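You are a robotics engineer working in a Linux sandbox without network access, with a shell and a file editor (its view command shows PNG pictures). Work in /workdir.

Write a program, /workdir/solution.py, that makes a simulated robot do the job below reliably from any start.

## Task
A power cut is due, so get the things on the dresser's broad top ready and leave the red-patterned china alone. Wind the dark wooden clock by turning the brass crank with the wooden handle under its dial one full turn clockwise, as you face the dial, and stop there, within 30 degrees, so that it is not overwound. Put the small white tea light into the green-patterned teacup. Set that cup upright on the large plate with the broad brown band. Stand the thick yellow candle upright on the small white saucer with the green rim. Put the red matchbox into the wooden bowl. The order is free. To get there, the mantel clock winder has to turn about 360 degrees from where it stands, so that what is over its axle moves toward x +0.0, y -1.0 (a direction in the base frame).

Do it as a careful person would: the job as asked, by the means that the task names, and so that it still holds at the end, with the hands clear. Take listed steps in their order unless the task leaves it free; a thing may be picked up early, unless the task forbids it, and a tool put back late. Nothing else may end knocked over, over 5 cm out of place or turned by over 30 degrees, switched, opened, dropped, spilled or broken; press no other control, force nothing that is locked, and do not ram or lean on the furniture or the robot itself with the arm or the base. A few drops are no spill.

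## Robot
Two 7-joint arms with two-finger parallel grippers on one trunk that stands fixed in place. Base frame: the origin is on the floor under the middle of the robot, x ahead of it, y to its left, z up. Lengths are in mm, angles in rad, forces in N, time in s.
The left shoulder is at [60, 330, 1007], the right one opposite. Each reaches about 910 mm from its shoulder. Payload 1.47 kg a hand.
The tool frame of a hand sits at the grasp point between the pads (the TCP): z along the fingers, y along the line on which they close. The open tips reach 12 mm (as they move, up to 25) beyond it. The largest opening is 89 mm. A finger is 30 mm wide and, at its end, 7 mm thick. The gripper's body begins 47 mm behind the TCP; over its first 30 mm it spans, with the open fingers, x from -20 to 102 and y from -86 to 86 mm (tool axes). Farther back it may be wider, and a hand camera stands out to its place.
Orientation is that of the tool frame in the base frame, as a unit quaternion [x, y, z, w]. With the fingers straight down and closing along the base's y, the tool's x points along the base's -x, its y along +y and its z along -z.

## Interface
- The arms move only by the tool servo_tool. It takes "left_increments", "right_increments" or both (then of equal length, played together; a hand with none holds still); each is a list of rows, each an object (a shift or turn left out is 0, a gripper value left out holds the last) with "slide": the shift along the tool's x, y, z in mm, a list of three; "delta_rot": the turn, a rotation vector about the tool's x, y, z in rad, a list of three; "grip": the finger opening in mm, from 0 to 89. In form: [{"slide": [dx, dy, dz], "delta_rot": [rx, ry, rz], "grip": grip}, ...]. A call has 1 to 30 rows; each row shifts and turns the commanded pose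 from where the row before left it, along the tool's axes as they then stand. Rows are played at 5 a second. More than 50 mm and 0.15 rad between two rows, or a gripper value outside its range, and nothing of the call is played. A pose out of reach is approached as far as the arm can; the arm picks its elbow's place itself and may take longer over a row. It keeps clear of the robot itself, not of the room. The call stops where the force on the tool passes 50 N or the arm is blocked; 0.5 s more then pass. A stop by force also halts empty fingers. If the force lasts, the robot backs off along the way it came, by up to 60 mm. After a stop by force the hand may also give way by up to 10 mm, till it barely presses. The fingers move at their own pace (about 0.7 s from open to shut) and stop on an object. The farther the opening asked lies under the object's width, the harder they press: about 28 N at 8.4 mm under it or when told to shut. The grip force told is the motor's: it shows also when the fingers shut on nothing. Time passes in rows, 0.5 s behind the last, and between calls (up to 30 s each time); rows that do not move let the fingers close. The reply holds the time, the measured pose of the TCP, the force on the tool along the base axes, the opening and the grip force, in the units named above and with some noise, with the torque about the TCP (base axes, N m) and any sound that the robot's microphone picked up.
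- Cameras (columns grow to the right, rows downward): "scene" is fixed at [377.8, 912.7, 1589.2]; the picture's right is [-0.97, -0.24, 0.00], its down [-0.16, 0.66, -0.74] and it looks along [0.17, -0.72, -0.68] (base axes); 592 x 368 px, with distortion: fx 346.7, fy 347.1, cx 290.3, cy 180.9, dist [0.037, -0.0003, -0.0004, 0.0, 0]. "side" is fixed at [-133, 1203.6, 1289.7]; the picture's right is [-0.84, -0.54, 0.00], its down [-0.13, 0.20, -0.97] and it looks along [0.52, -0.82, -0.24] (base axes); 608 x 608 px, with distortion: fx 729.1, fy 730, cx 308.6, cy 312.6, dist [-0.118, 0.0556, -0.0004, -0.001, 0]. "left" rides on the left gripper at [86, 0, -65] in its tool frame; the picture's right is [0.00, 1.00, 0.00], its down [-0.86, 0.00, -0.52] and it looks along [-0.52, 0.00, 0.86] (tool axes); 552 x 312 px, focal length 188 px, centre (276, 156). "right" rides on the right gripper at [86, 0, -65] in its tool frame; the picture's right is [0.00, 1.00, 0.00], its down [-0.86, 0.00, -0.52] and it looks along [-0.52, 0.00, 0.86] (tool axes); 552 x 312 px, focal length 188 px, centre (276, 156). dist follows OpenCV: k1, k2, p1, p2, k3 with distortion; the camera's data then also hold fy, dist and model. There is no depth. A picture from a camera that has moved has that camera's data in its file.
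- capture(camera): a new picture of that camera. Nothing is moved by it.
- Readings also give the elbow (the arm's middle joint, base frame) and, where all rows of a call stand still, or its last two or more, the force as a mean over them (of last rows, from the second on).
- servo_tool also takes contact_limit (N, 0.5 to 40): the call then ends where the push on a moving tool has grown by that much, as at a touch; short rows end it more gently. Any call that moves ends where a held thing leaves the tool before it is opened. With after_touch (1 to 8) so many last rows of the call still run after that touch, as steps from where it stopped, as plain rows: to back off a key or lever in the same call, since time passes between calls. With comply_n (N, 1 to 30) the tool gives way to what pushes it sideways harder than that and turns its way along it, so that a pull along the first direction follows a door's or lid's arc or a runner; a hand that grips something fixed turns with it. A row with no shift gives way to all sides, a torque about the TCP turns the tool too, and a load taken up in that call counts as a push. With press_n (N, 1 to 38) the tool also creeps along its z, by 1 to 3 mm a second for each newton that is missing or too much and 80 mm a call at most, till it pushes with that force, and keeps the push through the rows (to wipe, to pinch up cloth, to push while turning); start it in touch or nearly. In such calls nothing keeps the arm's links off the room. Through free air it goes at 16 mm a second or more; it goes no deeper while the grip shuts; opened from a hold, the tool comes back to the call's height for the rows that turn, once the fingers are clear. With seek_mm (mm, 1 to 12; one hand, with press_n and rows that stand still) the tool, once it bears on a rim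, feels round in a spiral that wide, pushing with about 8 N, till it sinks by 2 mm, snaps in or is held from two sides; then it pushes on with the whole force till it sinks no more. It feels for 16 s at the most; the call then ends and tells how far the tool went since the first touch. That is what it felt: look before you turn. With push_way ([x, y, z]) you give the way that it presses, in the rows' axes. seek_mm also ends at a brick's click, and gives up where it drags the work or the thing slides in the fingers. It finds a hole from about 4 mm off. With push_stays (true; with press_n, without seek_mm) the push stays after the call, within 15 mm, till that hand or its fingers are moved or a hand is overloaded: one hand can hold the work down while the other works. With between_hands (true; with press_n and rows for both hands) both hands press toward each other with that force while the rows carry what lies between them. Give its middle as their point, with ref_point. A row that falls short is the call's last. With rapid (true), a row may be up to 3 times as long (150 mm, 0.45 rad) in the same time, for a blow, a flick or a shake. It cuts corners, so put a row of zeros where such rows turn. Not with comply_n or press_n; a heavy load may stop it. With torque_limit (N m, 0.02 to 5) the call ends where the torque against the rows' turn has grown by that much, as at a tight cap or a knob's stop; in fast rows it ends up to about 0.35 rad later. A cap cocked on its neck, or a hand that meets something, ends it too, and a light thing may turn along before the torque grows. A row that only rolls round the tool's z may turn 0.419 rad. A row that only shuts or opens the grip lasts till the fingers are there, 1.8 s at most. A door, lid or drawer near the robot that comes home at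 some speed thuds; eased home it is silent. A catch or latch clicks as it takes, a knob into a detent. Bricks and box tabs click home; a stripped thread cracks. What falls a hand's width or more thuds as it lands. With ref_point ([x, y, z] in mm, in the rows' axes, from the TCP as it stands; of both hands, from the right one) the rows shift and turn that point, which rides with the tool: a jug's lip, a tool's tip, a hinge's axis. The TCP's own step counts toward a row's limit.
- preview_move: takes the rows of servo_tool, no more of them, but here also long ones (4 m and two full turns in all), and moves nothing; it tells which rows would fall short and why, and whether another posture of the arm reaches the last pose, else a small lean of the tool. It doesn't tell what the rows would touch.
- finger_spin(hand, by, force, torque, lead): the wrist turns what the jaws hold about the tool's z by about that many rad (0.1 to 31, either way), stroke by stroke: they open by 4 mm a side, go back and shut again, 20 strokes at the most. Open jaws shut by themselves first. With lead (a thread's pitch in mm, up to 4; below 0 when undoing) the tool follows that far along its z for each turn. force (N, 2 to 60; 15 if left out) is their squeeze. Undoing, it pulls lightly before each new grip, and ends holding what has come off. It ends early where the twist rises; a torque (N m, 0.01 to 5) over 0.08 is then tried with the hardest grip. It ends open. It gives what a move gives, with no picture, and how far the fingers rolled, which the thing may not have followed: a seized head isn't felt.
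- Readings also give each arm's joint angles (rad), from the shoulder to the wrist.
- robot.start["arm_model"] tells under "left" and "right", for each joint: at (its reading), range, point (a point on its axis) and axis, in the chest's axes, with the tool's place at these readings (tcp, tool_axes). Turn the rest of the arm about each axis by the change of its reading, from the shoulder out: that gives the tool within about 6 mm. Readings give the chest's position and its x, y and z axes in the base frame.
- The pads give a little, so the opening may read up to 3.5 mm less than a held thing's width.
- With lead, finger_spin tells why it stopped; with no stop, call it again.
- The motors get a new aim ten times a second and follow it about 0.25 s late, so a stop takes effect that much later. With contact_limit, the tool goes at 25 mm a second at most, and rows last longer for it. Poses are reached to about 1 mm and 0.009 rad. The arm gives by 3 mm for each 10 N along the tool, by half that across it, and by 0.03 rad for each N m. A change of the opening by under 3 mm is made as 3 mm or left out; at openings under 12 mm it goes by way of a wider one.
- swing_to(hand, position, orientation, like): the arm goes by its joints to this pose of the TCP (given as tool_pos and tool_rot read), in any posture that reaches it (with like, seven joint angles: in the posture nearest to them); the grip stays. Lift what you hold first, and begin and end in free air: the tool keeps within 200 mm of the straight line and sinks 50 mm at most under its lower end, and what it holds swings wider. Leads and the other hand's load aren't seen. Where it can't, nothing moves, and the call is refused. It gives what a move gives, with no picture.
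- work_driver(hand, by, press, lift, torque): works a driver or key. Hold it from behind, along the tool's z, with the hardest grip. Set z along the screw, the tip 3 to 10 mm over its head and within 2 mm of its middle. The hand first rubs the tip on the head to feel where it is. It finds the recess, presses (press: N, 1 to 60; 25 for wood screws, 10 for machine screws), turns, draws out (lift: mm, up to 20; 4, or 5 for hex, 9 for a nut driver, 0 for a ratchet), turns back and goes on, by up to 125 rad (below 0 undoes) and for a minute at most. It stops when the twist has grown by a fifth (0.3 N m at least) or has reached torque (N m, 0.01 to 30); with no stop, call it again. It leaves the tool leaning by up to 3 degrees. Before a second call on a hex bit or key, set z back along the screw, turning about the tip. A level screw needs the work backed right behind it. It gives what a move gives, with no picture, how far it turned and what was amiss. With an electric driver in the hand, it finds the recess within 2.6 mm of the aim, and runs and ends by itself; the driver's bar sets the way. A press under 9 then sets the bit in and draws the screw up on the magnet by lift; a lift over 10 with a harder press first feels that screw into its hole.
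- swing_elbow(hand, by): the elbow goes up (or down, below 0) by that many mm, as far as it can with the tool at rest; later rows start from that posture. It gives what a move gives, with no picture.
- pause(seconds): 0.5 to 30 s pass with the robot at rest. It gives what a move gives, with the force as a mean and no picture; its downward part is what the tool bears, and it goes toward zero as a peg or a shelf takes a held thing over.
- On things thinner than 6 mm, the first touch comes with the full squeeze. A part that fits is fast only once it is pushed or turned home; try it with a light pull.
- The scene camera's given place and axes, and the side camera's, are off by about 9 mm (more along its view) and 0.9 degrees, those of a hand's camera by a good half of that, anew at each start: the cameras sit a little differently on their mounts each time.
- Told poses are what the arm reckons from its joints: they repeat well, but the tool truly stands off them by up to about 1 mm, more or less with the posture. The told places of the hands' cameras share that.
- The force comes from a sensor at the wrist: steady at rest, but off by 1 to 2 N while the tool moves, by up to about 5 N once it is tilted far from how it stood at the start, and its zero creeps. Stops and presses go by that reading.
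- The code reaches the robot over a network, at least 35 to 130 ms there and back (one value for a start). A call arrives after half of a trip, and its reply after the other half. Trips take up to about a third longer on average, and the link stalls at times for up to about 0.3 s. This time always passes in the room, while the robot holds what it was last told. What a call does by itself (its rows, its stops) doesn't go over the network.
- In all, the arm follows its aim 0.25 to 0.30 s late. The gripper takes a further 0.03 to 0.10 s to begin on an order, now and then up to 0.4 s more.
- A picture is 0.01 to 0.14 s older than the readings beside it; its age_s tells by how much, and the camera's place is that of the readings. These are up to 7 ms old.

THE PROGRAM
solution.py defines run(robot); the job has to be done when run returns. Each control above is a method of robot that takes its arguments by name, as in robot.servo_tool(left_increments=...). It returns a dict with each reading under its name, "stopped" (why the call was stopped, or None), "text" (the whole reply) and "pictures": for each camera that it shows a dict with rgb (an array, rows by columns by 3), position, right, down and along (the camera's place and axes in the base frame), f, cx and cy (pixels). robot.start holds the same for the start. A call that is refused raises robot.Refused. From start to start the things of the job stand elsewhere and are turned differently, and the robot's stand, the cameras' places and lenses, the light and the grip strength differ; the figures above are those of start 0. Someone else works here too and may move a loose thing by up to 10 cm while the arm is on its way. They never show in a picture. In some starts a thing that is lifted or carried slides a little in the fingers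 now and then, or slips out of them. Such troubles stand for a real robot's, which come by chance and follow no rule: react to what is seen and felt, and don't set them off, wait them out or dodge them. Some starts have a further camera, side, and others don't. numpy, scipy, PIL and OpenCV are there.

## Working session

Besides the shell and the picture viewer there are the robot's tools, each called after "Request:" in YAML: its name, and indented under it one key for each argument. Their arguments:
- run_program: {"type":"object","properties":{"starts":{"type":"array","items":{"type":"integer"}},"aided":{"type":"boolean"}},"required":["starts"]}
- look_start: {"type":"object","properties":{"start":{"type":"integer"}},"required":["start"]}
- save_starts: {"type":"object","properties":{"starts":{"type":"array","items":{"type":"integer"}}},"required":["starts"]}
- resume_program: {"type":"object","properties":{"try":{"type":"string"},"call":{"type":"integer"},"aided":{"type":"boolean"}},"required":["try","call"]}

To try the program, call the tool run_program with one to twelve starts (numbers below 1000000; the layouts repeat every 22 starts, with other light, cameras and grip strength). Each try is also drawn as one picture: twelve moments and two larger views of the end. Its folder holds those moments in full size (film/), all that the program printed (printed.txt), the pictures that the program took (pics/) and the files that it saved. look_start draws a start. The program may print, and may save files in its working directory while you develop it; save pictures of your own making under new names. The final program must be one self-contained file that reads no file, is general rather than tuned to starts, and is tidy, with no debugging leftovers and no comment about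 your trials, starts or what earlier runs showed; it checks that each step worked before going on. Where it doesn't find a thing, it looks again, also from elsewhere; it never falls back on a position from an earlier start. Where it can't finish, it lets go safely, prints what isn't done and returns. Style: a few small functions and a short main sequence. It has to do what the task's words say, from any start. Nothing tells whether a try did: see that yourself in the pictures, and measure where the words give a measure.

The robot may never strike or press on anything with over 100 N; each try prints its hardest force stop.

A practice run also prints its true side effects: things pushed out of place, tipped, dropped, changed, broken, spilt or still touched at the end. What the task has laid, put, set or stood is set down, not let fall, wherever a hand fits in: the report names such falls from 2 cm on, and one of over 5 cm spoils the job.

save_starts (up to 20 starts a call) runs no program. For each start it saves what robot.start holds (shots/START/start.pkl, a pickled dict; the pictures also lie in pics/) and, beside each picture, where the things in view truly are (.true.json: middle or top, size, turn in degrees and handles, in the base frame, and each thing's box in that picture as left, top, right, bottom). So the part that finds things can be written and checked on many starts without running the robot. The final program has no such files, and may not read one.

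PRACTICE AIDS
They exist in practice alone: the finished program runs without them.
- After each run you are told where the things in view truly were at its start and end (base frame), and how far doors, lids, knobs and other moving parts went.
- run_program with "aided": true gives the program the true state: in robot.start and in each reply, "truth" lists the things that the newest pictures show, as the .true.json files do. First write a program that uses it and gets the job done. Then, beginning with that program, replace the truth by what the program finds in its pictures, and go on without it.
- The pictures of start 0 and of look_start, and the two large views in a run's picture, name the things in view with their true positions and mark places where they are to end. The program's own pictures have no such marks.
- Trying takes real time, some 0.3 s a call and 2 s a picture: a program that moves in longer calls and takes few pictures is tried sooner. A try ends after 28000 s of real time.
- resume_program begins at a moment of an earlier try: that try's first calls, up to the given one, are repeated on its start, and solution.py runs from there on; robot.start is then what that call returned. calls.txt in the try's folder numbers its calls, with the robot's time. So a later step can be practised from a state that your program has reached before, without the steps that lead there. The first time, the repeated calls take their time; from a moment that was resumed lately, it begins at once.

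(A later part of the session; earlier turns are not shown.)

```bash
cd /workdir && ls && ls dev src && wc -l src/* && cat dev/build.sh && cat src/a_geom.py
```

```text
dev
pics
runs
shots
solution.py
src
start0
dev:
V.pkl
X.pkl
base0.py
build.sh
cache
cal.pkl
cal.py
cal0left.npy
carry.py
clk.py
clk2.py
common.py
cupm.py
data.py
disp.py
err.py
f1.py
f2.py
f3.py
f4.py
f5.py
f6.py
f7.py
face.py
face2.py
face3.py
fing.py
geo.py
inhand.py
kin0.py
left_a.png
lib.py
list.py
list2.py
mall.sh
meas.py
meas2.py
meas3.py
meas4.py
meas5.py
mk.py
mock.py
mont.py
moved.py
o.png
o2.png
ortho.py
ov.py
patch_aided.py
patch_log.py
red.py
right_a.png
s1.py
s10.py
s11.py
s12.py
s13.py
s14.py
s2.py
s3.py
s4.py
s5.py
s6.py
s7.py
s8.py
s9.py
sag.py
scene_a.png
scene_b.png
sheet.py
show.py
side_a.png
sw.py
sw2.py
t1.py
t2.py
t3.py
t4.py
t5.py
t6.py
t7.py
t8.py
t9.py
tl.py
vase.py
vase2.py
vase3.py
vase4.py

src:
a_geom.py
b_see.py
c_plan.py
d_task.py
  242 src/a_geom.py
  236 src/b_see.py
  329 src/c_plan.py
  308 src/d_task.py
 1115 total
cd /workdir; cat src/[a-e]_*.py > solution.py; for p in "$@"; do cat dev/patch_$p.py >> solution.py; done; python -m py_compile solution.py && rm -rf __pycache__; wc -l solution.py
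"""Gets the things on the dresser ready for a power cut.

The program knows the shapes of the things but not where they stand. It finds them in its pictures, plans each
move clear of the furniture and the china, and checks each step by sight or touch. Lengths are in mm, angles in
rad. A pose is (x, y, z, yaw) in the base frame; u, v and z are a thing's own forward, left and up.
"""
from collections import namedtuple
from contextlib import contextmanager, suppress
from itertools import islice

import cv2
import numpy as np
from scipy.optimize import least_squares
from scipy.spatial.transform import Rotation

TOP = 900.0
UP = np.array([0.0, 0.0, 1.0])
OPEN = 89.0
CRANK, HANDLE, AXLE = 30, 12.5, 74
RANDOM = np.random.default_rng(0)


class Setback(Exception):
    """A step did not go as planned."""


@contextmanager
def reported(subject):
    """Prints a setback and carries on."""
    try:
        yield
    except Setback as setback:
        print(f'{subject}: {setback}')


# ---------------------------------------------------------------- shapes

def block(u0, u1, v0, v1, z0, z1):
    return [(u0 + u1) / 2, (v0 + v1) / 2, (z0 + z1) / 2, 0, (u1 - u0) / 2, (v1 - v0) / 2, (z1 - z0) / 2, 0, -1e4]


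def drum(radius, z0, z1, hole=-1e4):
    return [0, 0, (z0 + z1) / 2, 0, 0, 0, (z1 - z0) / 2, radius, hole]


DRESSER = [block(6, 540, -500, 500, -25, 0), block(26, 535, -480, 480, -TOP, -25), block(260, 535, -485, 485, 0, 1000)]
STAND = [block(-150, 150, -460, 460, 0, 740), block(-150, -90, -30, 30, 0, 1500), block(-200, -40, -100, 100, 1430, 1700)]
SHAPES = {
    'dresser': [block(0, 540, -500, 500, -60, 0), block(-25, 540, -500, 500, -TOP, -60),
                block(250, 540, 459, 495, 0, 600), block(250, 540, -495, -459, 0, 600), block(520, 600, -500, 500, 0, 600),
                block(309, 540, -500, 500, 247, 280), block(350, 540, -500, 500, 280, 345), block(215, 540, -500, 500, 535, 1200),
                block(-200, 600, 680, 1500, -TOP, 1200), block(240, 600, -1500, -560, -TOP, 1200)],
    'clock': [block(-17, 113, -153, 153, 0, 22), block(-2, 102, -92, 92, 0, 246)],
    'crank': [block(-100, 0, -44, 44, 30, 118)],
    'vase': [drum(40, 0, 182)],
    'plate': [drum(105, 0, 17)],
    'saucer': [drum(56, 0, 11)],
    'bowl': [drum(78, 25, 48, 68), drum(74, 0, 25, 55)],
    'cup': [drum(38, 0, 57, 35), block(30, 64, -7, 7, 12, 56)],
    'candle': [drum(30, 0, 98)],
    'matchbox': [block(-30, 30, -19, 19, 0, 16)],
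    'tea light': [drum(19, 0, 22)],
    'clutter': [block(-90, 540, -500, 500, 0, 246)],
}


def unit(vectors):
    return np.asarray(vectors, float) / np.linalg.norm(vectors, axis=-1, keepdims=True)


def wrap(angle):
    return (angle + np.pi) % (2 * np.pi) - np.pi


def grid(*ranges):
    """Every combination of the values, one to a row."""
    return np.stack(np.meshgrid(*ranges, indexing='ij'), -1).reshape(-1, len(ranges)).astype(float)


def turned(points, yaw):
    u, v, z = np.moveaxis(np.asarray(points, float), -1, 0)
    return np.stack(np.broadcast_arrays(u * np.cos(yaw) - v * np.sin(yaw), u * np.sin(yaw) + v * np.cos(yaw), z), -1)


def to_base(pose, points):
    return pose[..., :3] + turned(points, pose[..., 3])


def to_own(pose, points):
    return turned(points - pose[..., :3], -pose[..., 3])


def placed(shape, pose):
    """The solids of a shape that stands at a pose."""
    solids = np.array(shape, float)
    solids[:, :3], solids[:, 3] = to_base(pose, solids[:, :3]), pose[3]
    return solids


def outline(name):
    """Points round the top and the bottom of each solid of a shape."""
    angle, level = grid(np.arange(0.1, 6.3, 0.52), (-1, 1)).T
    corners = np.sign(np.c_[np.cos(angle), np.sin(angle), level])
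    return np.vstack([solid[:3] + turned([solid[7], 0, 0], angle) + solid[4:7] * corners for solid in np.array(SHAPES[name])])


def distances(points, solids):
    """The signed distance of each point from each solid."""
    def beyond(a, b):
        return np.sqrt(np.maximum(a, 0) ** 2 + np.maximum(b, 0) ** 2) + np.minimum(np.maximum(a, b), 0)
    x, y, z, yaw, half_u, half_v, half_z, radius, hole = solids.T.astype(np.float32)
    px, py, pz = np.moveaxis(points.astype(np.float32), -1, 0)[..., None]
    dx, dy = px - x, py - y
    flat = beyond(abs(dx * np.cos(yaw) + dy * np.sin(yaw)) - half_u, abs(dy * np.cos(yaw) - dx * np.sin(yaw)) - half_v)
    return beyond(np.maximum(flat - radius, hole - flat), abs(pz - z) - half_z)


# ---------------------------------------------------------------- arms

def facing(heading, tilt):
    """Tool axes with the fingers tilted from straight down toward a heading and the camera on top."""
    return Rotation.from_euler('ZYZ', np.c_[heading, np.pi - tilt, np.full(np.shape(tilt), np.pi)]).as_matrix()


def fingertip(opening):
    """How far the fingertips reach beyond the TCP."""
    return np.sqrt(55 ** 2 - (opening / 2 - 9) ** 2) - 30


# Balls that fill the hand: x, y, z and radius in the tool frame, and how y and z follow the opening and the tips.
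FINGER = [(10.5, 3.5, -4, 5), (10.5, 4, -15, 5.5), (9.5, 5.5, -27, 7), (7, 10, -43, 10.5), (6, 24, -60, 12)]
HAND_SIDE = [(sign * x, y, z, r, 0.5, 1) for x, y, z, r in FINGER for sign in (-1, 1)] + [
    (0, 42, -66, 21, 0.25, 0), (0, 28, -70, 26, 0, 0), (0, 20, -110, 35, 0, 0)]
HAND = np.vstack([HAND_SIDE, np.multiply(HAND_SIDE, [1, -1, 1, 1, -1, 1]), [
    (0, 0, -68, 23, 0, 0), (0, 0, -150, 45, 0, 0), (0, 0, -200, 47, 0, 0), (0, 0, -250, 52, 0, 0),
    (-48, 0, -105, 30, 0, 0), (92, 0, -77, 24, 0, 0), (58, 0, -104, 15, 0, 0)]])


def hand_balls(pos, rot, opening):
    """The centres of the hand's balls for each row of tool poses."""
    opening = np.reshape(opening, (-1, 1, 1))
    centres = HAND[:, :3] + opening * HAND[:, 4:5] * [0, 1, 0] + fingertip(opening) * HAND[:, 5:] * UP
    return pos[:, None] + centres @ rot.transpose(0, 2, 1)


class Arm:
    """One arm: its kinematics, its latest readings and its plain moves."""
    LOW = np.array([-2.9, -0.82, -2.0, 0.75, -2.7, -1.3, -2.8])
    HIGH = np.array([2.9, 1.75, 2.0, 2.7, 2.7, 2.5, 2.8])

    def __init__(self, robot, side):
        self.robot, self.side, self.cargo = robot, side, None
        model, chest = robot.start['arm_model'][side], np.array(robot.start['chest position'])
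        self.zero, self.points, self.axes = np.array(model['at']), model['point'] + chest, unit(model['axis'])
        self.tcp, self.tool = model['tcp'] + chest, Rotation.from_matrix(np.transpose(model['tool_axes'])).as_matrix()
        self.shoulder, self.sense = self.points[0], np.sign(self.axes[0, 2])
        self.read(robot.start)

    def read(self, reply):
        self.q = np.array(reply[self.side + '_joint angles'])
        self.pos = np.array(reply[self.side + '_tool_pos'])
        self.rot = Rotation.from_quat(reply[self.side + '_tool_rot']).as_matrix()
        self.opening = min(reply[self.side + '_grip_width'], OPEN)
        return reply.get('stopped')

    def chain(self, q):
        """Joint points, joint axes, TCP and tool axes for each row of joint angles."""
        rot, shift, points, axes = np.tile(np.eye(3), (len(q), 1, 1)), 0, [], []
        for point, axis, angle in zip(self.points, self.axes, (q - self.zero).T):
            points.append(rot @ point + shift)
            axes.append(rot @ axis)
            rot = rot @ Rotation.from_rotvec(np.outer(angle, axis)).as_matrix()
            shift = points[-1] - rot @ point
        return np.stack(points, 1), np.stack(axes, 1), rot @ self.tcp + shift, rot @ self.tool

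    def solve(self, pos, rot, q=None):
        """Joint angles for each tool pose, by least change from q or an elbow-up posture, and which of them reach."""
        if q is None:
            wrist = pos - 247 * rot[:, :, 2] - self.shoulder
            q = np.tile([0, 0.3, 0, 1.4, 0, 0.9, 0], (len(pos), 1))
            q[:, 0] = self.sense * np.arctan2(wrist[:, 1], wrist[:, 0])
        for _ in range(24):
            points, axes, now, now_rot = self.chain(q)
            error = np.c_[(pos - now) / 300, Rotation.from_matrix(rot @ now_rot.transpose(0, 2, 1)).as_rotvec()]
            motion = np.concatenate([np.cross(axes, now[:, None] - points) / 300, axes], 2)
            step = (motion @ np.linalg.solve(motion.transpose(0, 2, 1) @ motion + 1e-3 * np.eye(6), error[..., None]))[..., 0]
            q = np.clip(q + step / np.maximum(1, abs(step).max(1, keepdims=True) / 0.35), self.LOW, self.HIGH)
        return q, abs(error).max(1) < 0.002

    def balls(self, q, opening):
        """Centres and radii of balls that fill the arm from above the shoulder to the fingertips."""
        points, axes, pos, rot = self.chain(q)
        upper, elbow, wrist = points[:, 2], points[:, 3], points[:, 4]
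        forearm = axes[:, 4] * np.sum((elbow - wrist) * axes[:, 4], 1, keepdims=True)
        links = [(0.3 * self.shoulder + 0.7 * upper, 75), (elbow, 90), (wrist + 0.8 * forearm, 75), (wrist + 0.55 * forearm, 62)]
        links += [(wrist + back * forearm + out * axes[:, 5], 54) for back in (0, 0.27) for out in (-42, 42)]
        centres = np.concatenate([np.stack([centre for centre, _ in links], 1), hand_balls(pos, rot, opening)], 1)
        return centres, np.r_[[r for _, r in links], HAND[:, 3]]

    def gaps(self, q, opening, solids):
        """For each row of joint angles, the arm's gap to each solid."""
        centres, radii = self.balls(q, opening)
        return (distances(centres, solids) - radii[:, None].astype(np.float32)).min(1)

    def solids(self, q):
        """The arm as an obstacle to the other one."""
        centres, radii = self.balls(q[None], OPEN)
        return np.vstack([placed([drum(r, -r, r)], np.r_[c, 0]) for c, r in zip(centres[0], radii) if r > 17])

    def swing(self, q):
        _, _, pos, rot = self.chain(q[None])
        try:
            reply = self.robot.swing_to(hand=self.side, position=pos[0].tolist(), like=q.tolist(),
                                        orientation=Rotation.from_matrix(rot[0]).as_quat().tolist())
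        except self.robot.Refused as refusal:
            raise Setback(f'the {self.side} arm refused a move: {refusal}')
        if self.read(reply):
            raise Setback(f'the {self.side} arm was stopped: {reply["stopped"]}')

    def slide(self, *positions, step=20, **options):
        """Moves the TCP in straight lines through the positions; returns why it was stopped, if it was."""
        rows = []
        for start, end in zip((self.pos,) + positions, positions):
            count = int(np.linalg.norm(end - start) // step) + 1
            rows += [{'slide': ((end - start) @ self.rot / count).tolist()}] * count
        for first in range(0, len(rows), 30):
            stopped = self.read(self.robot.servo_tool(**{self.side + '_increments': rows[first:first + 30]}, **options))
            if stopped:
                return stopped
        if np.linalg.norm(self.pos - positions[-1]) > 6:
            raise Setback(f'the {self.side} hand fell short')

    def grip(self, opening):
        if abs(opening - self.opening) > 1:
            self.read(self.robot.servo_tool(**{self.side + '_increments': [{'grip': float(np.clip(opening, 0, OPEN))}]}))

    def holds(self):
        return self.opening > self.cargo.hold[1] - 8

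    def cargo_pose(self):
        ahead = self.rot @ self.cargo.ahead
        return np.r_[self.pos + self.rot @ self.cargo.foot, np.arctan2(ahead[1], ahead[0])]
```

```bash
cd /workdir && cat src/b_see.py
```

```text
# ---------------------------------------------------------------- seeing

def sample(image, pixels):
    """The image's values at a table of pixels; zero outside it."""
    parts = np.array_split(np.ascontiguousarray(pixels.clip(-9, 9999), np.float32), len(pixels) // 30000 + 1)
    return np.concatenate([cv2.remap(image, part, None, cv2.INTER_LINEAR) for part in parts])


def lines(corners, count):
    """Short segments along a chain of corners, so many to each side."""
    points = np.linspace(np.array(corners)[:-1], np.array(corners)[1:], count + 1, axis=1)
    return np.stack([points[:, :-1], points[:, 1:]], 2).reshape(-1, 2, 3)


class Camera:
    """A hand camera. It learns how far it sits off its told place from where it sees the dark fingers."""
    FINGER = [(15, 7.6, -12), (15, 7.6, -1.2), (15, 0.8, -1.2), (-15, 0.8, -1.2), (-15, 0.6, -28)]
    OFFSETS = grid(np.arange(-15, 16), np.arange(-15, 16), np.arange(-22, 23))
    PIVOT = np.array([0, 35, 92])

    def __init__(self, arm, picture):
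        self.arm, self.woods, self.votes, self.offset, self.tilt = arm, [], 0, np.zeros(3), np.eye(3)
        self.mount = (picture['position'] - arm.pos) @ arm.rot
        self.axes = np.array([picture[name] for name in ('right', 'down', 'along')]) @ arm.rot

    def learn(self, lens, brightness):
        outline = lines(self.FINGER, 4) + [0, self.arm.opening / 2, fingertip(self.arm.opening)]
        segments = np.vstack([outline, outline[:, ::-1] * [1, -1, 1]])
        seen = ((segments - self.mount) @ self.axes.T - self.OFFSETS[:, None, None]) @ lens.T
        start, end = np.moveaxis(seen[..., :2] / seen[..., 2:], 2, 0)
        middle, across = (start + end) / 2, 1.2 * unit(end - start)[..., ::-1] * [-1, 1]
        self.votes = self.votes + np.tanh(sample(brightness, middle + across) - sample(brightness, middle - across)).mean(1)
        self.offset = self.OFFSETS[self.votes.argmax()]


class View:
    """An undistorted picture with its camera's pose, as maps of tints and of edge directions."""

    def __init__(self, picture, arms, camera=None):
        self.camera, self.told = camera, np.array(picture['position'])
        self.told_axes = np.array([picture[name] for name in ('right', 'down', 'along')])
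        self.lens = np.array([[picture['f'], 0, picture['cx']], [0, picture.get('fy', picture['f']), picture['cy']], [0, 0, 1]])
        self.rgb = rgb = cv2.undistort(picture['rgb'], self.lens, np.array(picture.get('dist', [0.0] * 5))).astype(np.float32)
        light = np.log(cv2.GaussianBlur(rgb, (0, 0), 0.9) + 6)
        if camera and not camera.arm.cargo:
            camera.learn(self.lens, light.mean(2))
        self.free = self.unhidden(arms, rgb.sum(2) > 0)
        self.loads = [arm.pos + arm.cargo.outline @ arm.rot.T for arm in arms if arm.cargo]
        colour = light @ np.array([[-1, 2, -1], [-1, 0, 1], [1 / 3, 1 / 3, 1 / 3]], np.float32).T
        redness = cv2.GaussianBlur(colour[..., :2] @ np.float32([-0.75, -0.25]), (0, 0), 0.8)
        usual = np.median(np.r_[redness[redness > 0.22], 0.4])
        self.wood = np.clip((redness - usual + 0.13) / 0.05, -1, 1)
        woods = camera.woods if camera else []
        wood = colour[(abs(redness - usual) < 0.05) & (self.free > 0)]
        woods.append(np.median(wood if len(wood) else colour.reshape(-1, 3), 0))
        self.colour = colour - np.median(woods[:7], 0)
        slope = cv2.Sobel(light, -1, 1, 0) + 1j * cv2.Sobel(light, -1, 0, 1)
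        turn = ((2 * slope - slope.mean(2, keepdims=True)) ** 2).mean(2) / 64
        turn /= np.sqrt(abs(turn) + 1e-9) * (np.sqrt(abs(turn)) + 0.04)
        self.edges = np.dstack([turn.real, turn.imag]).astype(np.float32)

    def unhidden(self, arms, free):
        """Clears from a mask what the arms hide."""
        free = free.astype(np.float32)
        for arm in arms:
            centres, radii = arm.balls(arm.q[None], arm.opening)
            for pixel, depth, radius in zip(*self.project(centres[0]), radii + 4):
                if depth > radius + 20:
                    cv2.circle(free, pixel.round().astype(int), int(radius * self.lens[0, 0] / depth), 0, -1)
        return free

    def cover(self, mask, points):
        pixels, depth = self.project(points)
        if depth.min() > 15:
            hull = cv2.convexHull(pixels.round().astype(np.int32))
            cv2.polylines(cv2.fillConvexPoly(mask, hull, 0), [hull], True, 0, 5)

    @property
    def centre(self):
        if not self.camera:
            return self.told
        return self.told + Camera.PIVOT @ self.told_axes + (self.camera.offset - Camera.PIVOT) @ self.axes

    @property
    def axes(self):
        return self.camera.tilt @ self.told_axes if self.camera else self.told_axes

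    def project(self, points):
        seen = (points - self.centre) @ (self.lens @ self.axes).T
        return seen[..., :2] / np.maximum(seen[..., 2:], 1e-3), seen[..., 2]

    def rays(self, pixels):
        return np.c_[pixels, np.ones(len(pixels))] @ np.linalg.inv(self.lens @ self.axes).T

    def match(self, segments, spots, bounds, free):
        """Scores rows of segments and spots, up to 1 each for lying along edges and for their colours, and the share in sight."""
        start, end = np.moveaxis(self.project(segments)[0], 2, 0)
        (x, y), middle, pixels = np.moveaxis(unit(end - start + 1e-6), -1, 0), (start + end) / 2, self.project(spots)[0]
        edges, colour = sample(self.edges, middle), sample(self.colour, pixels)
        along = edges[..., 0] * (y * y - x * x) - 2 * edges[..., 1] * x * y
        alike = (np.minimum(colour - bounds[:, 0], bounds[:, 1] - colour).min(2) / 0.05).clip(-1, 1)
        seen, shown = sample(free, middle), sample(free, pixels)
        return (along * seen).mean(1) / (seen.mean(1) + 0.15) + (alike * shown).mean(1) / (shown.mean(1) + 0.02), seen.mean(1)


def climb(score, start, steps, rounds):
    """The best values near start and their score, by a grid search that narrows."""
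    steps = np.array(steps, float)
    pattern = grid(*[(0, -1, 1, -2, 2) if step else (0,) for step in steps])
    for _ in range(rounds):
        tries = start + pattern * steps
        scores = score(tries)
        start, steps = tries[scores.argmax()], steps / 2
    return start, scores.max()


def ring(radius, z, count=24, arc=np.pi):
    """Points round an upright axis, within an arc either way from the side that faces the camera."""
    return turned([-radius, 0, z], np.linspace(-arc, arc, count + 1))


def oblong(half_u, half_v, z, u=0):
    return lines([(u + a * half_u, b * half_v, z) for a, b in ((1, 1), (1, -1), (-1, -1), (-1, 1), (1, 1))], 5)


def arch(radius, u, count=16, arc=np.pi):
    """Points round the axis of the clock's dial, within an arc either way from the top."""
    return ring(radius, 0, count, arc)[:, ::-1] * [1, 1, -1] + [u, 0, 159.5]


def look(least, edges, **spots):
    """How a thing looks: segments along its edges, points with the bounds of their colours, and the score that finds it."""
    segments = np.vstack([lines(edge, 1) if np.ndim(edge) == 2 else edge for edge in edges])
    bounds = np.repeat([COLOURS[colour] for colour in spots], [len(np.vstack(points)) for points in spots.values()], 0)
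    return Look(segments, np.vstack(sum(spots.values(), [])), bounds.astype(np.float32), least)


# Bounds of yellowness, paleness and brightness, each as a log ratio to that of the dresser's wood.
COLOURS = {
    'white': [(-0.05, 0.38, -0.8), (0.29, 9, 9)], 'not_green': [(-9, -9, -9), (0.29, 9, 9)], 'dull': [(-9, -9, -9), (9, 9, 0.5)],
    'tan': [(0.07, -0.25, -0.6), (0.38, 0.55, 9)], 'yellow': [(0.36, -9, -1.2), (9, 0.42, 9)], 'red': [(-9, -9, -0.9), (-0.16, 0.55, 9)],
    'shiny': [(-0.1, 0.3, 0), (0.27, 9, 9)], 'not_white': [(-9, -9, -9), (9, 0.48, 9)], 'dark': [(-0.5, -0.05, -9), (0.05, 9, 0.1)],
}
Look = namedtuple('Look', 'segments spots bounds least')
LOOKS = {
    'clock': look(0.2, [oblong(57, 152, 22, 50), lines([(-7, -152, 0), (-7, 152, 0)], 8), arch(69, -1, 24)] +
                  [arch(88, u, 12, 1.5) - 3.5 * UP for u in (0, 100)],
                  dark=[grid(range(5, 100, 15), (-135, -115, 115, 135), [22])] + [arch(80, u, 10, 1.5) for u in range(10, 100, 20)]),
    'plate': look(1.0, [ring(105.8, 13.4), ring(99, 12), ring(66.5, 6.7)], white=[ring(25, 7, 5), ring(55, 7, 8)], tan=[ring(80, 10, 12)]),
    'bowl': look(1.3, [ring(75, 47.5, 40), ring(69.5, 12)], dull=[ring(64, 30, 16)]),
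    'candle': look(1.0, [ring(28.9, 89)] + [lines([(-4, v, 5), (-4, v, 85)], 6) for v in (-30, 30)], yellow=[ring(22, z, 6) for z in (5, 45, 85)]),
    'cup': look(1.3, [ring(38.6, 56.5, 32)], white=[ring(35.5, 55, 16), ring(18, 15, 6)], not_green=[ring(41.5, 56, 16)]),
    'saucer': look(1.2, [ring(56.3, 7, 32), ring(50, 7, 16)], white=[ring(42, 6, 12)]),
    'matchbox': look(1.15, [oblong(30, 18.5, 16), oblong(24, 11, 16)], red=[oblong(27, 15, 16)[:, 0]], white=[grid((-16, 0, 16), (-7, 7), [16])]),
    'tea light': look(1.38, [ring(18.6, 14.5, 20)], white=[ring(12, 14, 8)], not_white=[ring(32, 8, 8)]),
    'vase': look(1.2, [ring(26, 0, 6, 1.3), ring(26.5, 126, 14)] + [lines([(0, 28 * v, 8), (0, 32 * v, 35), (0, 29 * v, 62)], 2) for v in (-1, 1)],
                 white=[ring(12, z, 5) for z in (15, 35, 55, 75)],
                 not_white=[grid([0], (-48, 48), (10, 30, 50)), grid([0], (-42, 42), (100, 125)), grid([0], (-8, 0, 8), [150])]),
}
GLARE = {'tea light': 0.3, 'plate': 0.3, 'matchbox': 0.25, 'cup': 0.12}
CUP_HANDLE = look(0.9, [lines([(41, v, 50), (52, v, 52), (60, v, 46)], 3) for v in (-3, 3)],
                  shiny=[[(44, 0, 50), (48, 0, 51), (52, 0, 50), (56, 0, 48), (59, 0, 44)]])
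CLOCK_FACE = look(1.2, [arch(69, -1, 32), lines([(60, -152, 22), (-7, -152, 22), (-7, 152, 22), (60, 152, 22)], 5),
                        lines([(-7, -152, 0), (-7, 152, 0)], 8)], white=[arch(30, 0, 8), arch(55, 0, 12)], dull=[arch(79, 0, 12)])
IN_CUP = look(1.45, [ring(18.6, 19.5, 20)], white=[ring(12, 19, 8)])
YAWS = {'clock': np.arange(-0.5, 0.51, 0.1), 'matchbox': np.arange(0, np.pi, 0.26)}


def fit(look, poses, views, masks, round_thing=False):
    """How well a thing at each pose explains the views, the near ones most. A round one is turned to face each camera."""
    total, weights = 0, 1e-6
    for view, free in zip(views, masks):
        away = poses[:, :3] - view.centre
        faced = np.c_[poses[:, :3], np.arctan2(away[:, 1], away[:, 0])] if round_thing else poses
        score, seen = view.match(to_base(faced[:, None, None], look.segments), to_base(faced[:, None], look.spots), look.bounds, free)
        weight = seen * (400 / np.linalg.norm(away, axis=1)) ** 3
        total, weights = total + weight * score, weights + weight
    return total / weights


def handle_at(angle, u):
    """A point on the crank handle's axis, in the clock's frame; the angle runs clockwise from the bottom."""
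    return np.stack(np.broadcast_arrays(u, CRANK * np.sin(angle), AXLE - CRANK * np.cos(angle)), -1)


def crank_fit(view, clock, angles):
    """How well the crank's wooden handle at each angle, its sides and its round end, explains a view."""
    axis = to_base(clock, handle_at(angles[:, None], np.linspace(-24, -83, 8)))
    across, end = unit(np.cross(turned([1, 0, 0], clock[3]), axis - view.centre)), axis[:, -1:]
    arc, side = np.linspace(0, np.pi, 15)[:, None], across * np.linspace(6, HANDLE, 8)[:, None]
    cap = HANDLE * (np.cos(arc) * across[:, -1:] + np.sin(arc) * unit(np.cross(across[:, -1:], end - view.centre)))
    edge = np.concatenate([axis + side, end + cap[:, 1:-1], (axis - side)[:, ::-1]], 1)
    spots = np.concatenate([axis + 0.6 * side, axis, axis - 0.6 * side, end + 0.7 * cap], 1)
    return view.match(np.stack([edge[:, :-1], edge[:, 1:]], 2), spots, np.array([COLOURS['tan']]), view.free)[0]


def search(score, poses, steps):
    """The best pose: the best few of many rough poses, well apart, are each refined."""
    scores = np.concatenate([score(part) for part in np.array_split(poses, len(poses) // 2000 + 1)])
    found = []
    for _ in range(4):
        start = poses[scores.argmax()]
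        found.append(climb(score, start, np.divide(steps, 2), 4))
        scores[(abs(poses - start) <= 2.5 * np.array(steps) + [0, 0, 99, 0]).all(1)] = -np.inf
    return max(found, key=lambda each: each[1])[0]


def dresser_score(views, count, band):
    """Scores dresser poses by how well their outline matches the wood in the views, within a band round its edge."""
    origins, rays, wood = [], [], []
    for view in views:
        rows, columns = np.nonzero((abs(cv2.blur(np.sign(view.wood), (band, band))) < 0.99) & (view.free > 0))
        chosen = RANDOM.integers(len(rows), size=count // len(views))
        rays.append(view.rays(np.c_[columns, rows][chosen]))
        origins.append(np.tile(view.centre, (len(chosen), 1)))
        wood.append(view.wood[rows, columns][chosen])
    origins, rays, wood = np.vstack(origins), np.vstack(rays), np.concatenate(wood)

    def hits(poses):
        start, way = to_own(poses[:, None], origins), turned(rays, -poses[:, 3:]) + 1e-9
        middle = [(np.array(box[:3]) - start) / way for box in DRESSER]
        half = [np.array(box[4:7]) / abs(way) for box in DRESSER]
        return np.any([np.maximum((m - h).max(2), 0) < (m + h).min(2) for m, h in zip(middle, half)], 0)
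    return lambda poses: np.concatenate([hits(part) @ wood for part in np.array_split(poses, len(poses) // 300 + 1)])


def find_dresser(views, pose=None):
    if pose is None:
        places = grid(np.arange(350, 800, 75), np.arange(-750, 751, 75), [TOP], np.radians(np.arange(-120, 121, 12)))
        poses = np.c_[turned(places[:, :3], places[:, 3]), places[:, 3]]
        score = dresser_score(views, 900, 301)
        best = poses[np.argsort(-score(poses))[:5]]
        pose, _ = max((climb(score, start, (40, 40, 0, 0.1), 3) for start in best), key=lambda found: found[1])
    return climb(dresser_score(views, 9000, 25), pose, (16, 16, 0, 0.02), 5)[0]
```

```bash
cd /workdir && cat src/c_plan.py
```

```text
# ---------------------------------------------------------------- planning

LEVERS = np.array([650, 650, 450, 450, 250, 280, 120])


def detours(arm, ends, count):
    """Random postures round and between two ends that keep the tilt of an end's tool; most are drawn back a little."""
    end = RANDOM.integers(2, size=count)
    spread, share, back, upward = RANDOM.uniform(size=(4, count))
    q = ends[end]
    q[:, 0] += spread ** 2 * (share * (ends[1 - end, 0] - q[:, 0]) + RANDOM.normal(0, 0.25, count))
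    _, _, pos, rot = arm.chain(q)
    pos[:, :2] -= (pos - arm.shoulder)[:, :2] * (np.sqrt(spread) * (0.65 * back - 0.08))[:, None]
    pos[:, 2] += spread ** 2 * (upward - 0.15) * (150 if arm.cargo else 400)
    twist = Rotation.from_rotvec(np.outer(spread * RANDOM.normal(0, 0.3, count), UP)).as_matrix()
    q, reached = arm.solve(pos, twist @ rot, q)
    return q[reached]


def apart(q, other):
    return np.linalg.norm((q - other) * LEVERS, axis=-1)


def route(arm, goal, gaps):
    """The postures that lead to goal with all gaps kept open. Short detours are tried first, and low ones for a load."""
    def clear(start, end):
        room = gaps(np.linspace(start, end, int(apart(start, end) / 14) + 3))
        return (room >= np.minimum(margin, np.minimum(room[0], room[-1])) - 2).all()

    def link(tree, node):
        nearest = sorted(tree[1:], key=lambda path: apart(path[-1], node))[:2]
        return next((path + [node] for path in tree[:1] + nearest if clear(path[-1], node)), None)

    trees = [[[arm.q]], [[goal]]]
    for margin in (18, 14, 10, 8, 6, 6):
        if clear(arm.q, goal):
            return [goal]
        nodes = detours(arm, np.array([arm.q, goal]), 250)
        nodes = nodes[gaps(nodes).min(1) > 0.7 * margin]
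        cost = apart(nodes, arm.q) + apart(nodes, goal) + 5 * bool(arm.cargo) * arm.chain(nodes)[2][:, 2]
        for node in nodes[np.argsort(cost)]:
            there, back = links = [link(tree, node) for tree in trees]
            if there and back:
                return there[1:] + back[-2::-1]
            for tree, path in zip(trees, links):
                tree += [path] if path else []
    raise Setback(f'no clear way for the {arm.side} arm')


DISHES = {'plate': (70, 4), 'saucer': (35, 4), 'bowl': (60, 8)}
Cargo = namedtuple('Cargo', 'name hold outline foot ahead up')
Way = namedtuple('Way', 'cost arm rot stops postures opening option')


class Cell:
    """The robot and what it knows of the dresser and the things on it."""

    def __init__(self, robot):
        self.robot, self.arms = robot, [Arm(robot, 'left'), Arm(robot, 'right')]
        self.cameras = {arm.side: Camera(arm, robot.start['pictures'][arm.side]) for arm in self.arms}
        self.first_views = [View(picture, self.arms, self.cameras.get(name)) for name, picture in robot.start['pictures'].items()]
        self.poses = {'dresser': find_dresser(self.first_views)}
        self.poses['clutter'] = self.poses['dresser']
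        self.rests, self.shunned, self.lost, self.fallen = {}, [], set(), set()

    def other(self, arm):
        return self.arms[1 - self.arms.index(arm)]

    def carrier(self):
        return next((arm for arm in self.arms if arm.cargo), None)

    def things(self, without=()):
        return np.vstack([placed(SHAPES[name], pose) for name, pose in self.poses.items() if name not in without])

    def obstacles(self, arm, other_q, without=()):
        columns = [placed([drum(70, 0, 900), drum(100, 900, 1070)], np.r_[each.shoulder[:2], 0, 0]) for each in self.arms]
        other = [] if other_q is None else [self.other(arm).solids(other_q)]
        return np.vstack([self.things(without), STAND, *columns, *other])

    def ways(self, arm, rot, stops, cost, opening=OPEN, without=()):
        """The feasible ones of many options; in each the hand keeps its axes `rot` and visits a row of `stops`."""
        solids = self.obstacles(arm, self.rests.get(self.other(arm)), without)
        cost, opening = cost + np.zeros(len(rot)), opening + np.zeros(len(rot))
        for axes in self.shunned:
            cost += 8 * (np.einsum('nij,ij->n', rot, axes) > 2.85)
        near = np.linalg.norm(stops - 247 * rot[:, :, 2] - 76 * rot[:, :, 0] - arm.shoulder, axis=-1).max(0) < 700
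        live, q, postures = np.flatnonzero(np.isfinite(cost) & near), None, np.zeros((len(stops), len(rot), 7))
        for stop, posture in zip(stops, postures):
            if not len(live):
                return []
            q, reached = arm.solve(stop[live], rot[live], q)
            posture[live], gaps = q, arm.gaps(q, opening[live], solids)
            strain = q ** 2 @ [0, 0, 0.12, 0, 0.12, 0, 0.04] + 0.5 * np.exp((arm.LOW[3] - q[:, 3]) / 0.15)
            cost[live] += (2 * np.exp(-gaps.clip(0) / 8).sum(1) + strain) / len(stops)
            good = reached & (gaps.min(1) > 0)
            live, q = live[good], q[good]
        cost += apart(postures[0], arm.q) / 8000
        return [Way(cost[i], arm, rot[i], np.array(stops)[:, i], postures[:, i], opening[i], i) for i in live]

    def move(self, arm, goal, tries=3):
        """Takes the arm to these joint angles, planning anew if it strays. A load stays upright and over the dresser."""
        cargo, dresser = arm.cargo, self.poses['dresser']
        solids = self.obstacles(arm, self.other(arm).q, [cargo.name] if cargo else [])

        def gaps(q):
            room = arm.gaps(q, arm.opening, solids)
            if not cargo:
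                return room
            _, _, pos, rot = arm.chain(q)
            load = distances(pos[:, None] + cargo.outline @ rot.transpose(0, 2, 1), solids).min(1)
            return np.c_[room, load, 450 * ((rot @ cargo.up)[:, 2] - 0.94), to_own(dresser, pos)[:, 0] - 20]

        for q in route(arm, goal, gaps):
            for part in np.linspace(arm.q, q, int(abs(q - arm.q)[:6].max() / 0.8) + 2)[1:]:
                arm.swing(part)
                if tries and apart(arm.q, part) > 300 and apart(part, goal) > 1:
                    return self.move(arm, goal, tries - 1)

    def rest(self, arm):
        """Folds the arm away beside the dresser."""
        if arm not in self.rests:
            heading = np.radians(np.arange(-75, 76, 15))
            spots = arm.shoulder + turned([230, 0, 230], heading)
            self.rests[arm] = best(self.ways(arm, facing(heading, 0 * heading), [spots], abs(heading + 1.05 * arm.sense))).postures[0]
        if abs(arm.q - self.rests[arm]).max() > 0.2:
            self.move(arm, self.rests[arm])

    def travel(self, way, index):
        """Takes a hand to a stop of its way, with the other arm folded away."""
        arm = way.arm
        self.rest(self.other(arm))
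        if not arm.cargo:
            arm.grip(min(arm.opening, way.opening))
        self.move(arm, way.postures[index])
        if not arm.cargo:
            arm.grip(way.opening)

    def snap(self, arm):
        return View(self.robot.capture(camera=arm.side)['pictures'][arm.side], self.arms, self.cameras[arm.side])

    def look_at(self, point, turn, reach, tilt=0.9):
        """Takes a picture of a point from about this distance, turn from the front and tilt of the hand."""
        carrier = self.carrier()
        swing, lean, farther = grid(np.radians(np.arange(-75, 76, 15)), [0] if carrier else (-0.4, -0.2, 0, 0.2, 0.4), (0.8, 1, 1.2)).T
        camera = np.c_[86 - 0.36 * reach * farther, 0 * farther, 0.93 * reach * farther - 65]
        rot = facing(self.poses['dresser'][3] + turn + swing, (carrier.cargo.hold[0] if carrier else tilt) + lean)
        pos = point - np.einsum('nij,nj->ni', rot, camera)
        cost = swing ** 2 + 4 * lean ** 2 + 4 * (farther - 1) ** 2
        if carrier:
            cramped = distances(pos, self.things([carrier.cargo.name])).min(1) < 95
            cost[cramped | (to_own(self.poses['dresser'], pos)[:, 0] < 40)] = np.inf
        way = best([way for arm in ([carrier] if carrier else self.arms) for way in self.ways(arm, rot, [pos], cost)])
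        self.travel(way, 0)
        return self.snap(way.arm)

    def looks(self, spots, tilt=0.9):
        """Yields pictures of each (point, distance), first from the front and then from either side."""
        for turn in (0, 0.6, -0.6):
            for point, reach in spots:
                with suppress(Setback):
                    yield self.look_at(point, turn, reach, tilt)

    def overviews(self):
        return [(to_base(self.poses['dresser'], [220, v, 0]), 460) for v in (320, 0, -320)]

    def overlook(self):
        views = list(islice(self.looks(self.overviews()), 3))
        if not views:
            raise Setback('the dresser is out of reach')
        return views

    def sight(self, view, name):
        """The part of a view in which a thing would not be hidden by the arms, their loads or taller things."""
        free = view.free.copy()
        for load in view.loads:
            view.cover(free, load)
        for other in set(self.poses) & set(LOOKS) - {'bowl' if name == 'matchbox' else name}:
            for part in outline(other).reshape(len(SHAPES[other]), -1, 3):
                if outline(other)[:, 2].max() > outline(name)[:, 2].max():
                    view.cover(free, to_base(self.poses[other], part))
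        return free

    def share_in_sight(self, view, name):
        edges = to_base(self.poses[name], LOOKS[name].segments[:, 0])
        return sample(self.sight(view, name), view.project(edges[None])[0]).mean()

    def seated(self, name, poses):
        """The poses at the height of what lies under them."""
        poses = np.array(poses)
        poses[..., 2] = TOP
        for dish, (radius, floor) in DISHES.items():
            if dish in self.poses and name in JOBS:
                poses[..., 2] += floor * (np.linalg.norm((poses - self.poses[dish])[..., :2], axis=-1) < radius)
        return poses

    def scorer(self, name, views, look=None):
        """Scores poses of a thing by the views. The clock is expected to face the front."""
        masks, front = [self.sight(view, name) for view in views], self.poses['dresser'][3]
        return lambda poses: (fit(look or LOOKS[name], self.seated(name, poses), views, masks, name not in YAWS)
                              - (name == 'clock') * abs(poses[:, 3] - front))

    def locate(self, name, views, reach=None, look=None):
        """The pose that best explains the views and its score: anywhere, or within reach of the last one and rather close to it."""
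        dresser, score = self.poses['dresser'], self.scorer(name, views, look)
        step = np.clip((min(view.centre[2] for view in views) - TOP) / 60, 3, 7) * (2 if name == 'clock' else 1)
        inset = 36 * (name == 'vase')
        places = to_base(dresser, grid(np.arange(inset, 530 - inset, step), np.arange(inset - 500, 500 - inset, step), [0]))

        def away(points):
            return np.linalg.norm(points[:, :2] - self.poses[name][:2], axis=1) if reach else np.zeros(len(points))
        if name == 'vase':
            places = places[distances(places + 20 * UP, self.things([name, 'clutter'])).min(1) > 12]
        places, yaws = places[away(places) <= away(places).min() + (reach or 0)], dresser[3] + YAWS.get(name, np.zeros(1))
        poses = np.c_[np.repeat(places, len(yaws), 0), np.tile(yaws, len(places))]
        pose = search(lambda tries: score(tries) - (away(tries) / 80 - 0.05).clip(0, 0.15), poses, (step, step, 0, np.ptp(yaws[:2])))
        return self.seated(name, pose), score(pose[None])[0]

    def cup_yaw(self, foot, views):
        """Where the handle of a cup at this place points; unless the views are clear, where it pointed before."""
        turns, before = np.arange(-np.pi, np.pi, 0.04), self.poses['cup'][3]
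        masks = [self.sight(view, 'cup') for view in views]
        for view, mask in zip(views, masks):
            view.cover(mask, foot + ring(38, 56))
        scores = fit(CUP_HANDLE, np.r_[foot, before] + np.outer(turns, [0, 0, 0, 1]), views, masks)
        scores -= np.minimum(abs(turns), 0.5)
        return before + turns[scores.argmax()] * (scores.max() > CUP_HANDLE.least)

    def find(self, name, views, reach=None, look=None, glare=0):
        """Notes where the views show a thing; tells whether they do. Where it was expected, glare may cost it some score."""
        pose, score = self.locate(name, views, reach, look)
        if score + glare * (np.linalg.norm((pose - self.poses[name])[:2]) < 8) < (look or LOOKS[name]).least:
            return False
        before = self.poses[name][3]
        pose[3] = self.cup_yaw(pose[:3], views) if name == 'cup' else before + (name in YAWS) * wrap(2 * (pose[3] - before)) / 2
        self.poses[name] = pose
        return True

    def check(self, name, view):
        """Finds a thing again and gives how far it is from where it was thought to be; too far is a setback."""
        before = self.poses[name]
        if not self.find(name, [view], 120, glare=GLARE.get(name, 0)):
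            self.lost.add(name)
            raise Setback(f'the {name} is not in sight')
        shift = self.poses[name] - before
        if np.linalg.norm(shift[:2]) > 7 or abs(shift[3]) > 0.15:
            raise Setback(f'the {name} is not where it was')
        return shift[:3]

    def seek(self, name):
        """Looks for a lost thing from three places at a time, first where it seemed to be, keeping off the dresser."""
        if name in self.lost:
            self.poses['clutter'] = self.poses['dresser'] - [0, 0, 140, 0]
            rounds = [self.looks([(self.poses[name][:3], 300)])] + [self.looks(self.overviews())] * 3
            found = any(views and self.find(name, views) for views in (list(islice(each, 3)) for each in rounds))
            del self.poses['clutter']
            if not found:
                raise Setback(f'the {name} is nowhere to be seen')
            self.lost.remove(name)

    def look_into_cup(self, view):
        """Stops tracking the tea light if the view shows it in the cup; tells whether it does."""
        if self.locate('cup', [view], 6, IN_CUP)[1] > IN_CUP.least:
            del self.poses['tea light']
            self.lost.discard('tea light')
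        return 'tea light' not in self.poses

    def has_slid(self, arm):
        """Whether the camera shows a round load hanging well below where it was gripped."""
        view, shifts = self.snap(arm), grid((-2, 0, 2), (-2, 0, 2), np.arange(-26, 5, 2), [0])
        scores = fit(LOOKS[arm.cargo.name], arm.cargo_pose() + shifts, [view], [view.free], True)
        return scores[shifts[:, 2] < -11].max() > scores[shifts[:, 2] > -7].max() + 0.06

    def refresh(self, views):
        """Finds each thing again, near its last place if it is there, and seeks those that the views do not show."""
        self.lost = {name for name in LOOKS if name in self.poses and not (self.find(name, views, 25) or self.find(name, views))}
        self.poses.pop('clutter', None)
        for name in sorted(self.lost):
            with suppress(Setback):
                self.seek(name)

    def calibrate(self, views):
        """Tilts the hand cameras so that all views agree on where the things stand."""
        names, sightings = [name for name in LOOKS if name not in ('clock', 'vase', 'saucer')], []
        for index, name in enumerate(names):
            middle = LOOKS[name].segments[0, 0, 2] * UP
            for view in views:
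                pose, score = climb(self.scorer(name, [view]), self.poses[name], (5, 5, 0, 0), 5)
                if score > 1.3:
                    sightings.append((view, index, self.poses[name][:3] + middle, view.project(pose[:3] + middle)[0]))

        def errors(values):
            for camera, tilt in zip(self.cameras.values(), values[:6].reshape(2, 3)):
                camera.tilt = Rotation.from_rotvec(0.006 * tilt).as_matrix()
            shifts = np.c_[20 * values[6:].reshape(-1, 2), np.zeros(len(names))]
            return np.concatenate([values] + [(view.project(point + shifts[index])[0] - pixel) / 0.4 for view, index, point, pixel in sightings])
        errors(least_squares(errors, np.zeros(6 + 2 * len(names)), loss='soft_l1').x)

    def clock_views(self):
        return self.looks([(to_base(self.poses['clock'], [-20, 0, 100]), 280)], 1.35)

    def read_crank(self, expected):
        """Looks at the clock from the front; gives the angle of its crank, within half a turn of the expected one."""
        angles = expected + np.arange(-np.pi, np.pi, 0.02)
        for view in self.clock_views():
            if self.find('clock', [view], 120, CLOCK_FACE):
                self.poses['crank'] = self.poses['clock']
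                scores = crank_fit(view, self.poses['clock'], angles)
                if scores.max() > 1.2:
                    return angles[scores.argmax()]
        raise Setback('the crank is not to be seen')

    def survey(self):
        """Finds the things from above, keeping high over the dresser until they are known."""
        views = self.overlook()
        for name in LOOKS:
            self.poses[name] = self.locate(name, views)[0]
        self.poses['crank'] = self.poses['clock']
        views += islice(self.clock_views(), 1)
        self.calibrate(views + [view for view in self.first_views if view.camera])
        self.poses['dresser'] = find_dresser(views, self.poses['dresser'])
        self.refresh(views)


def best(ways):
    if not ways:
        raise Setback('out of reach')
    return min(ways, key=lambda way: way.cost)
```

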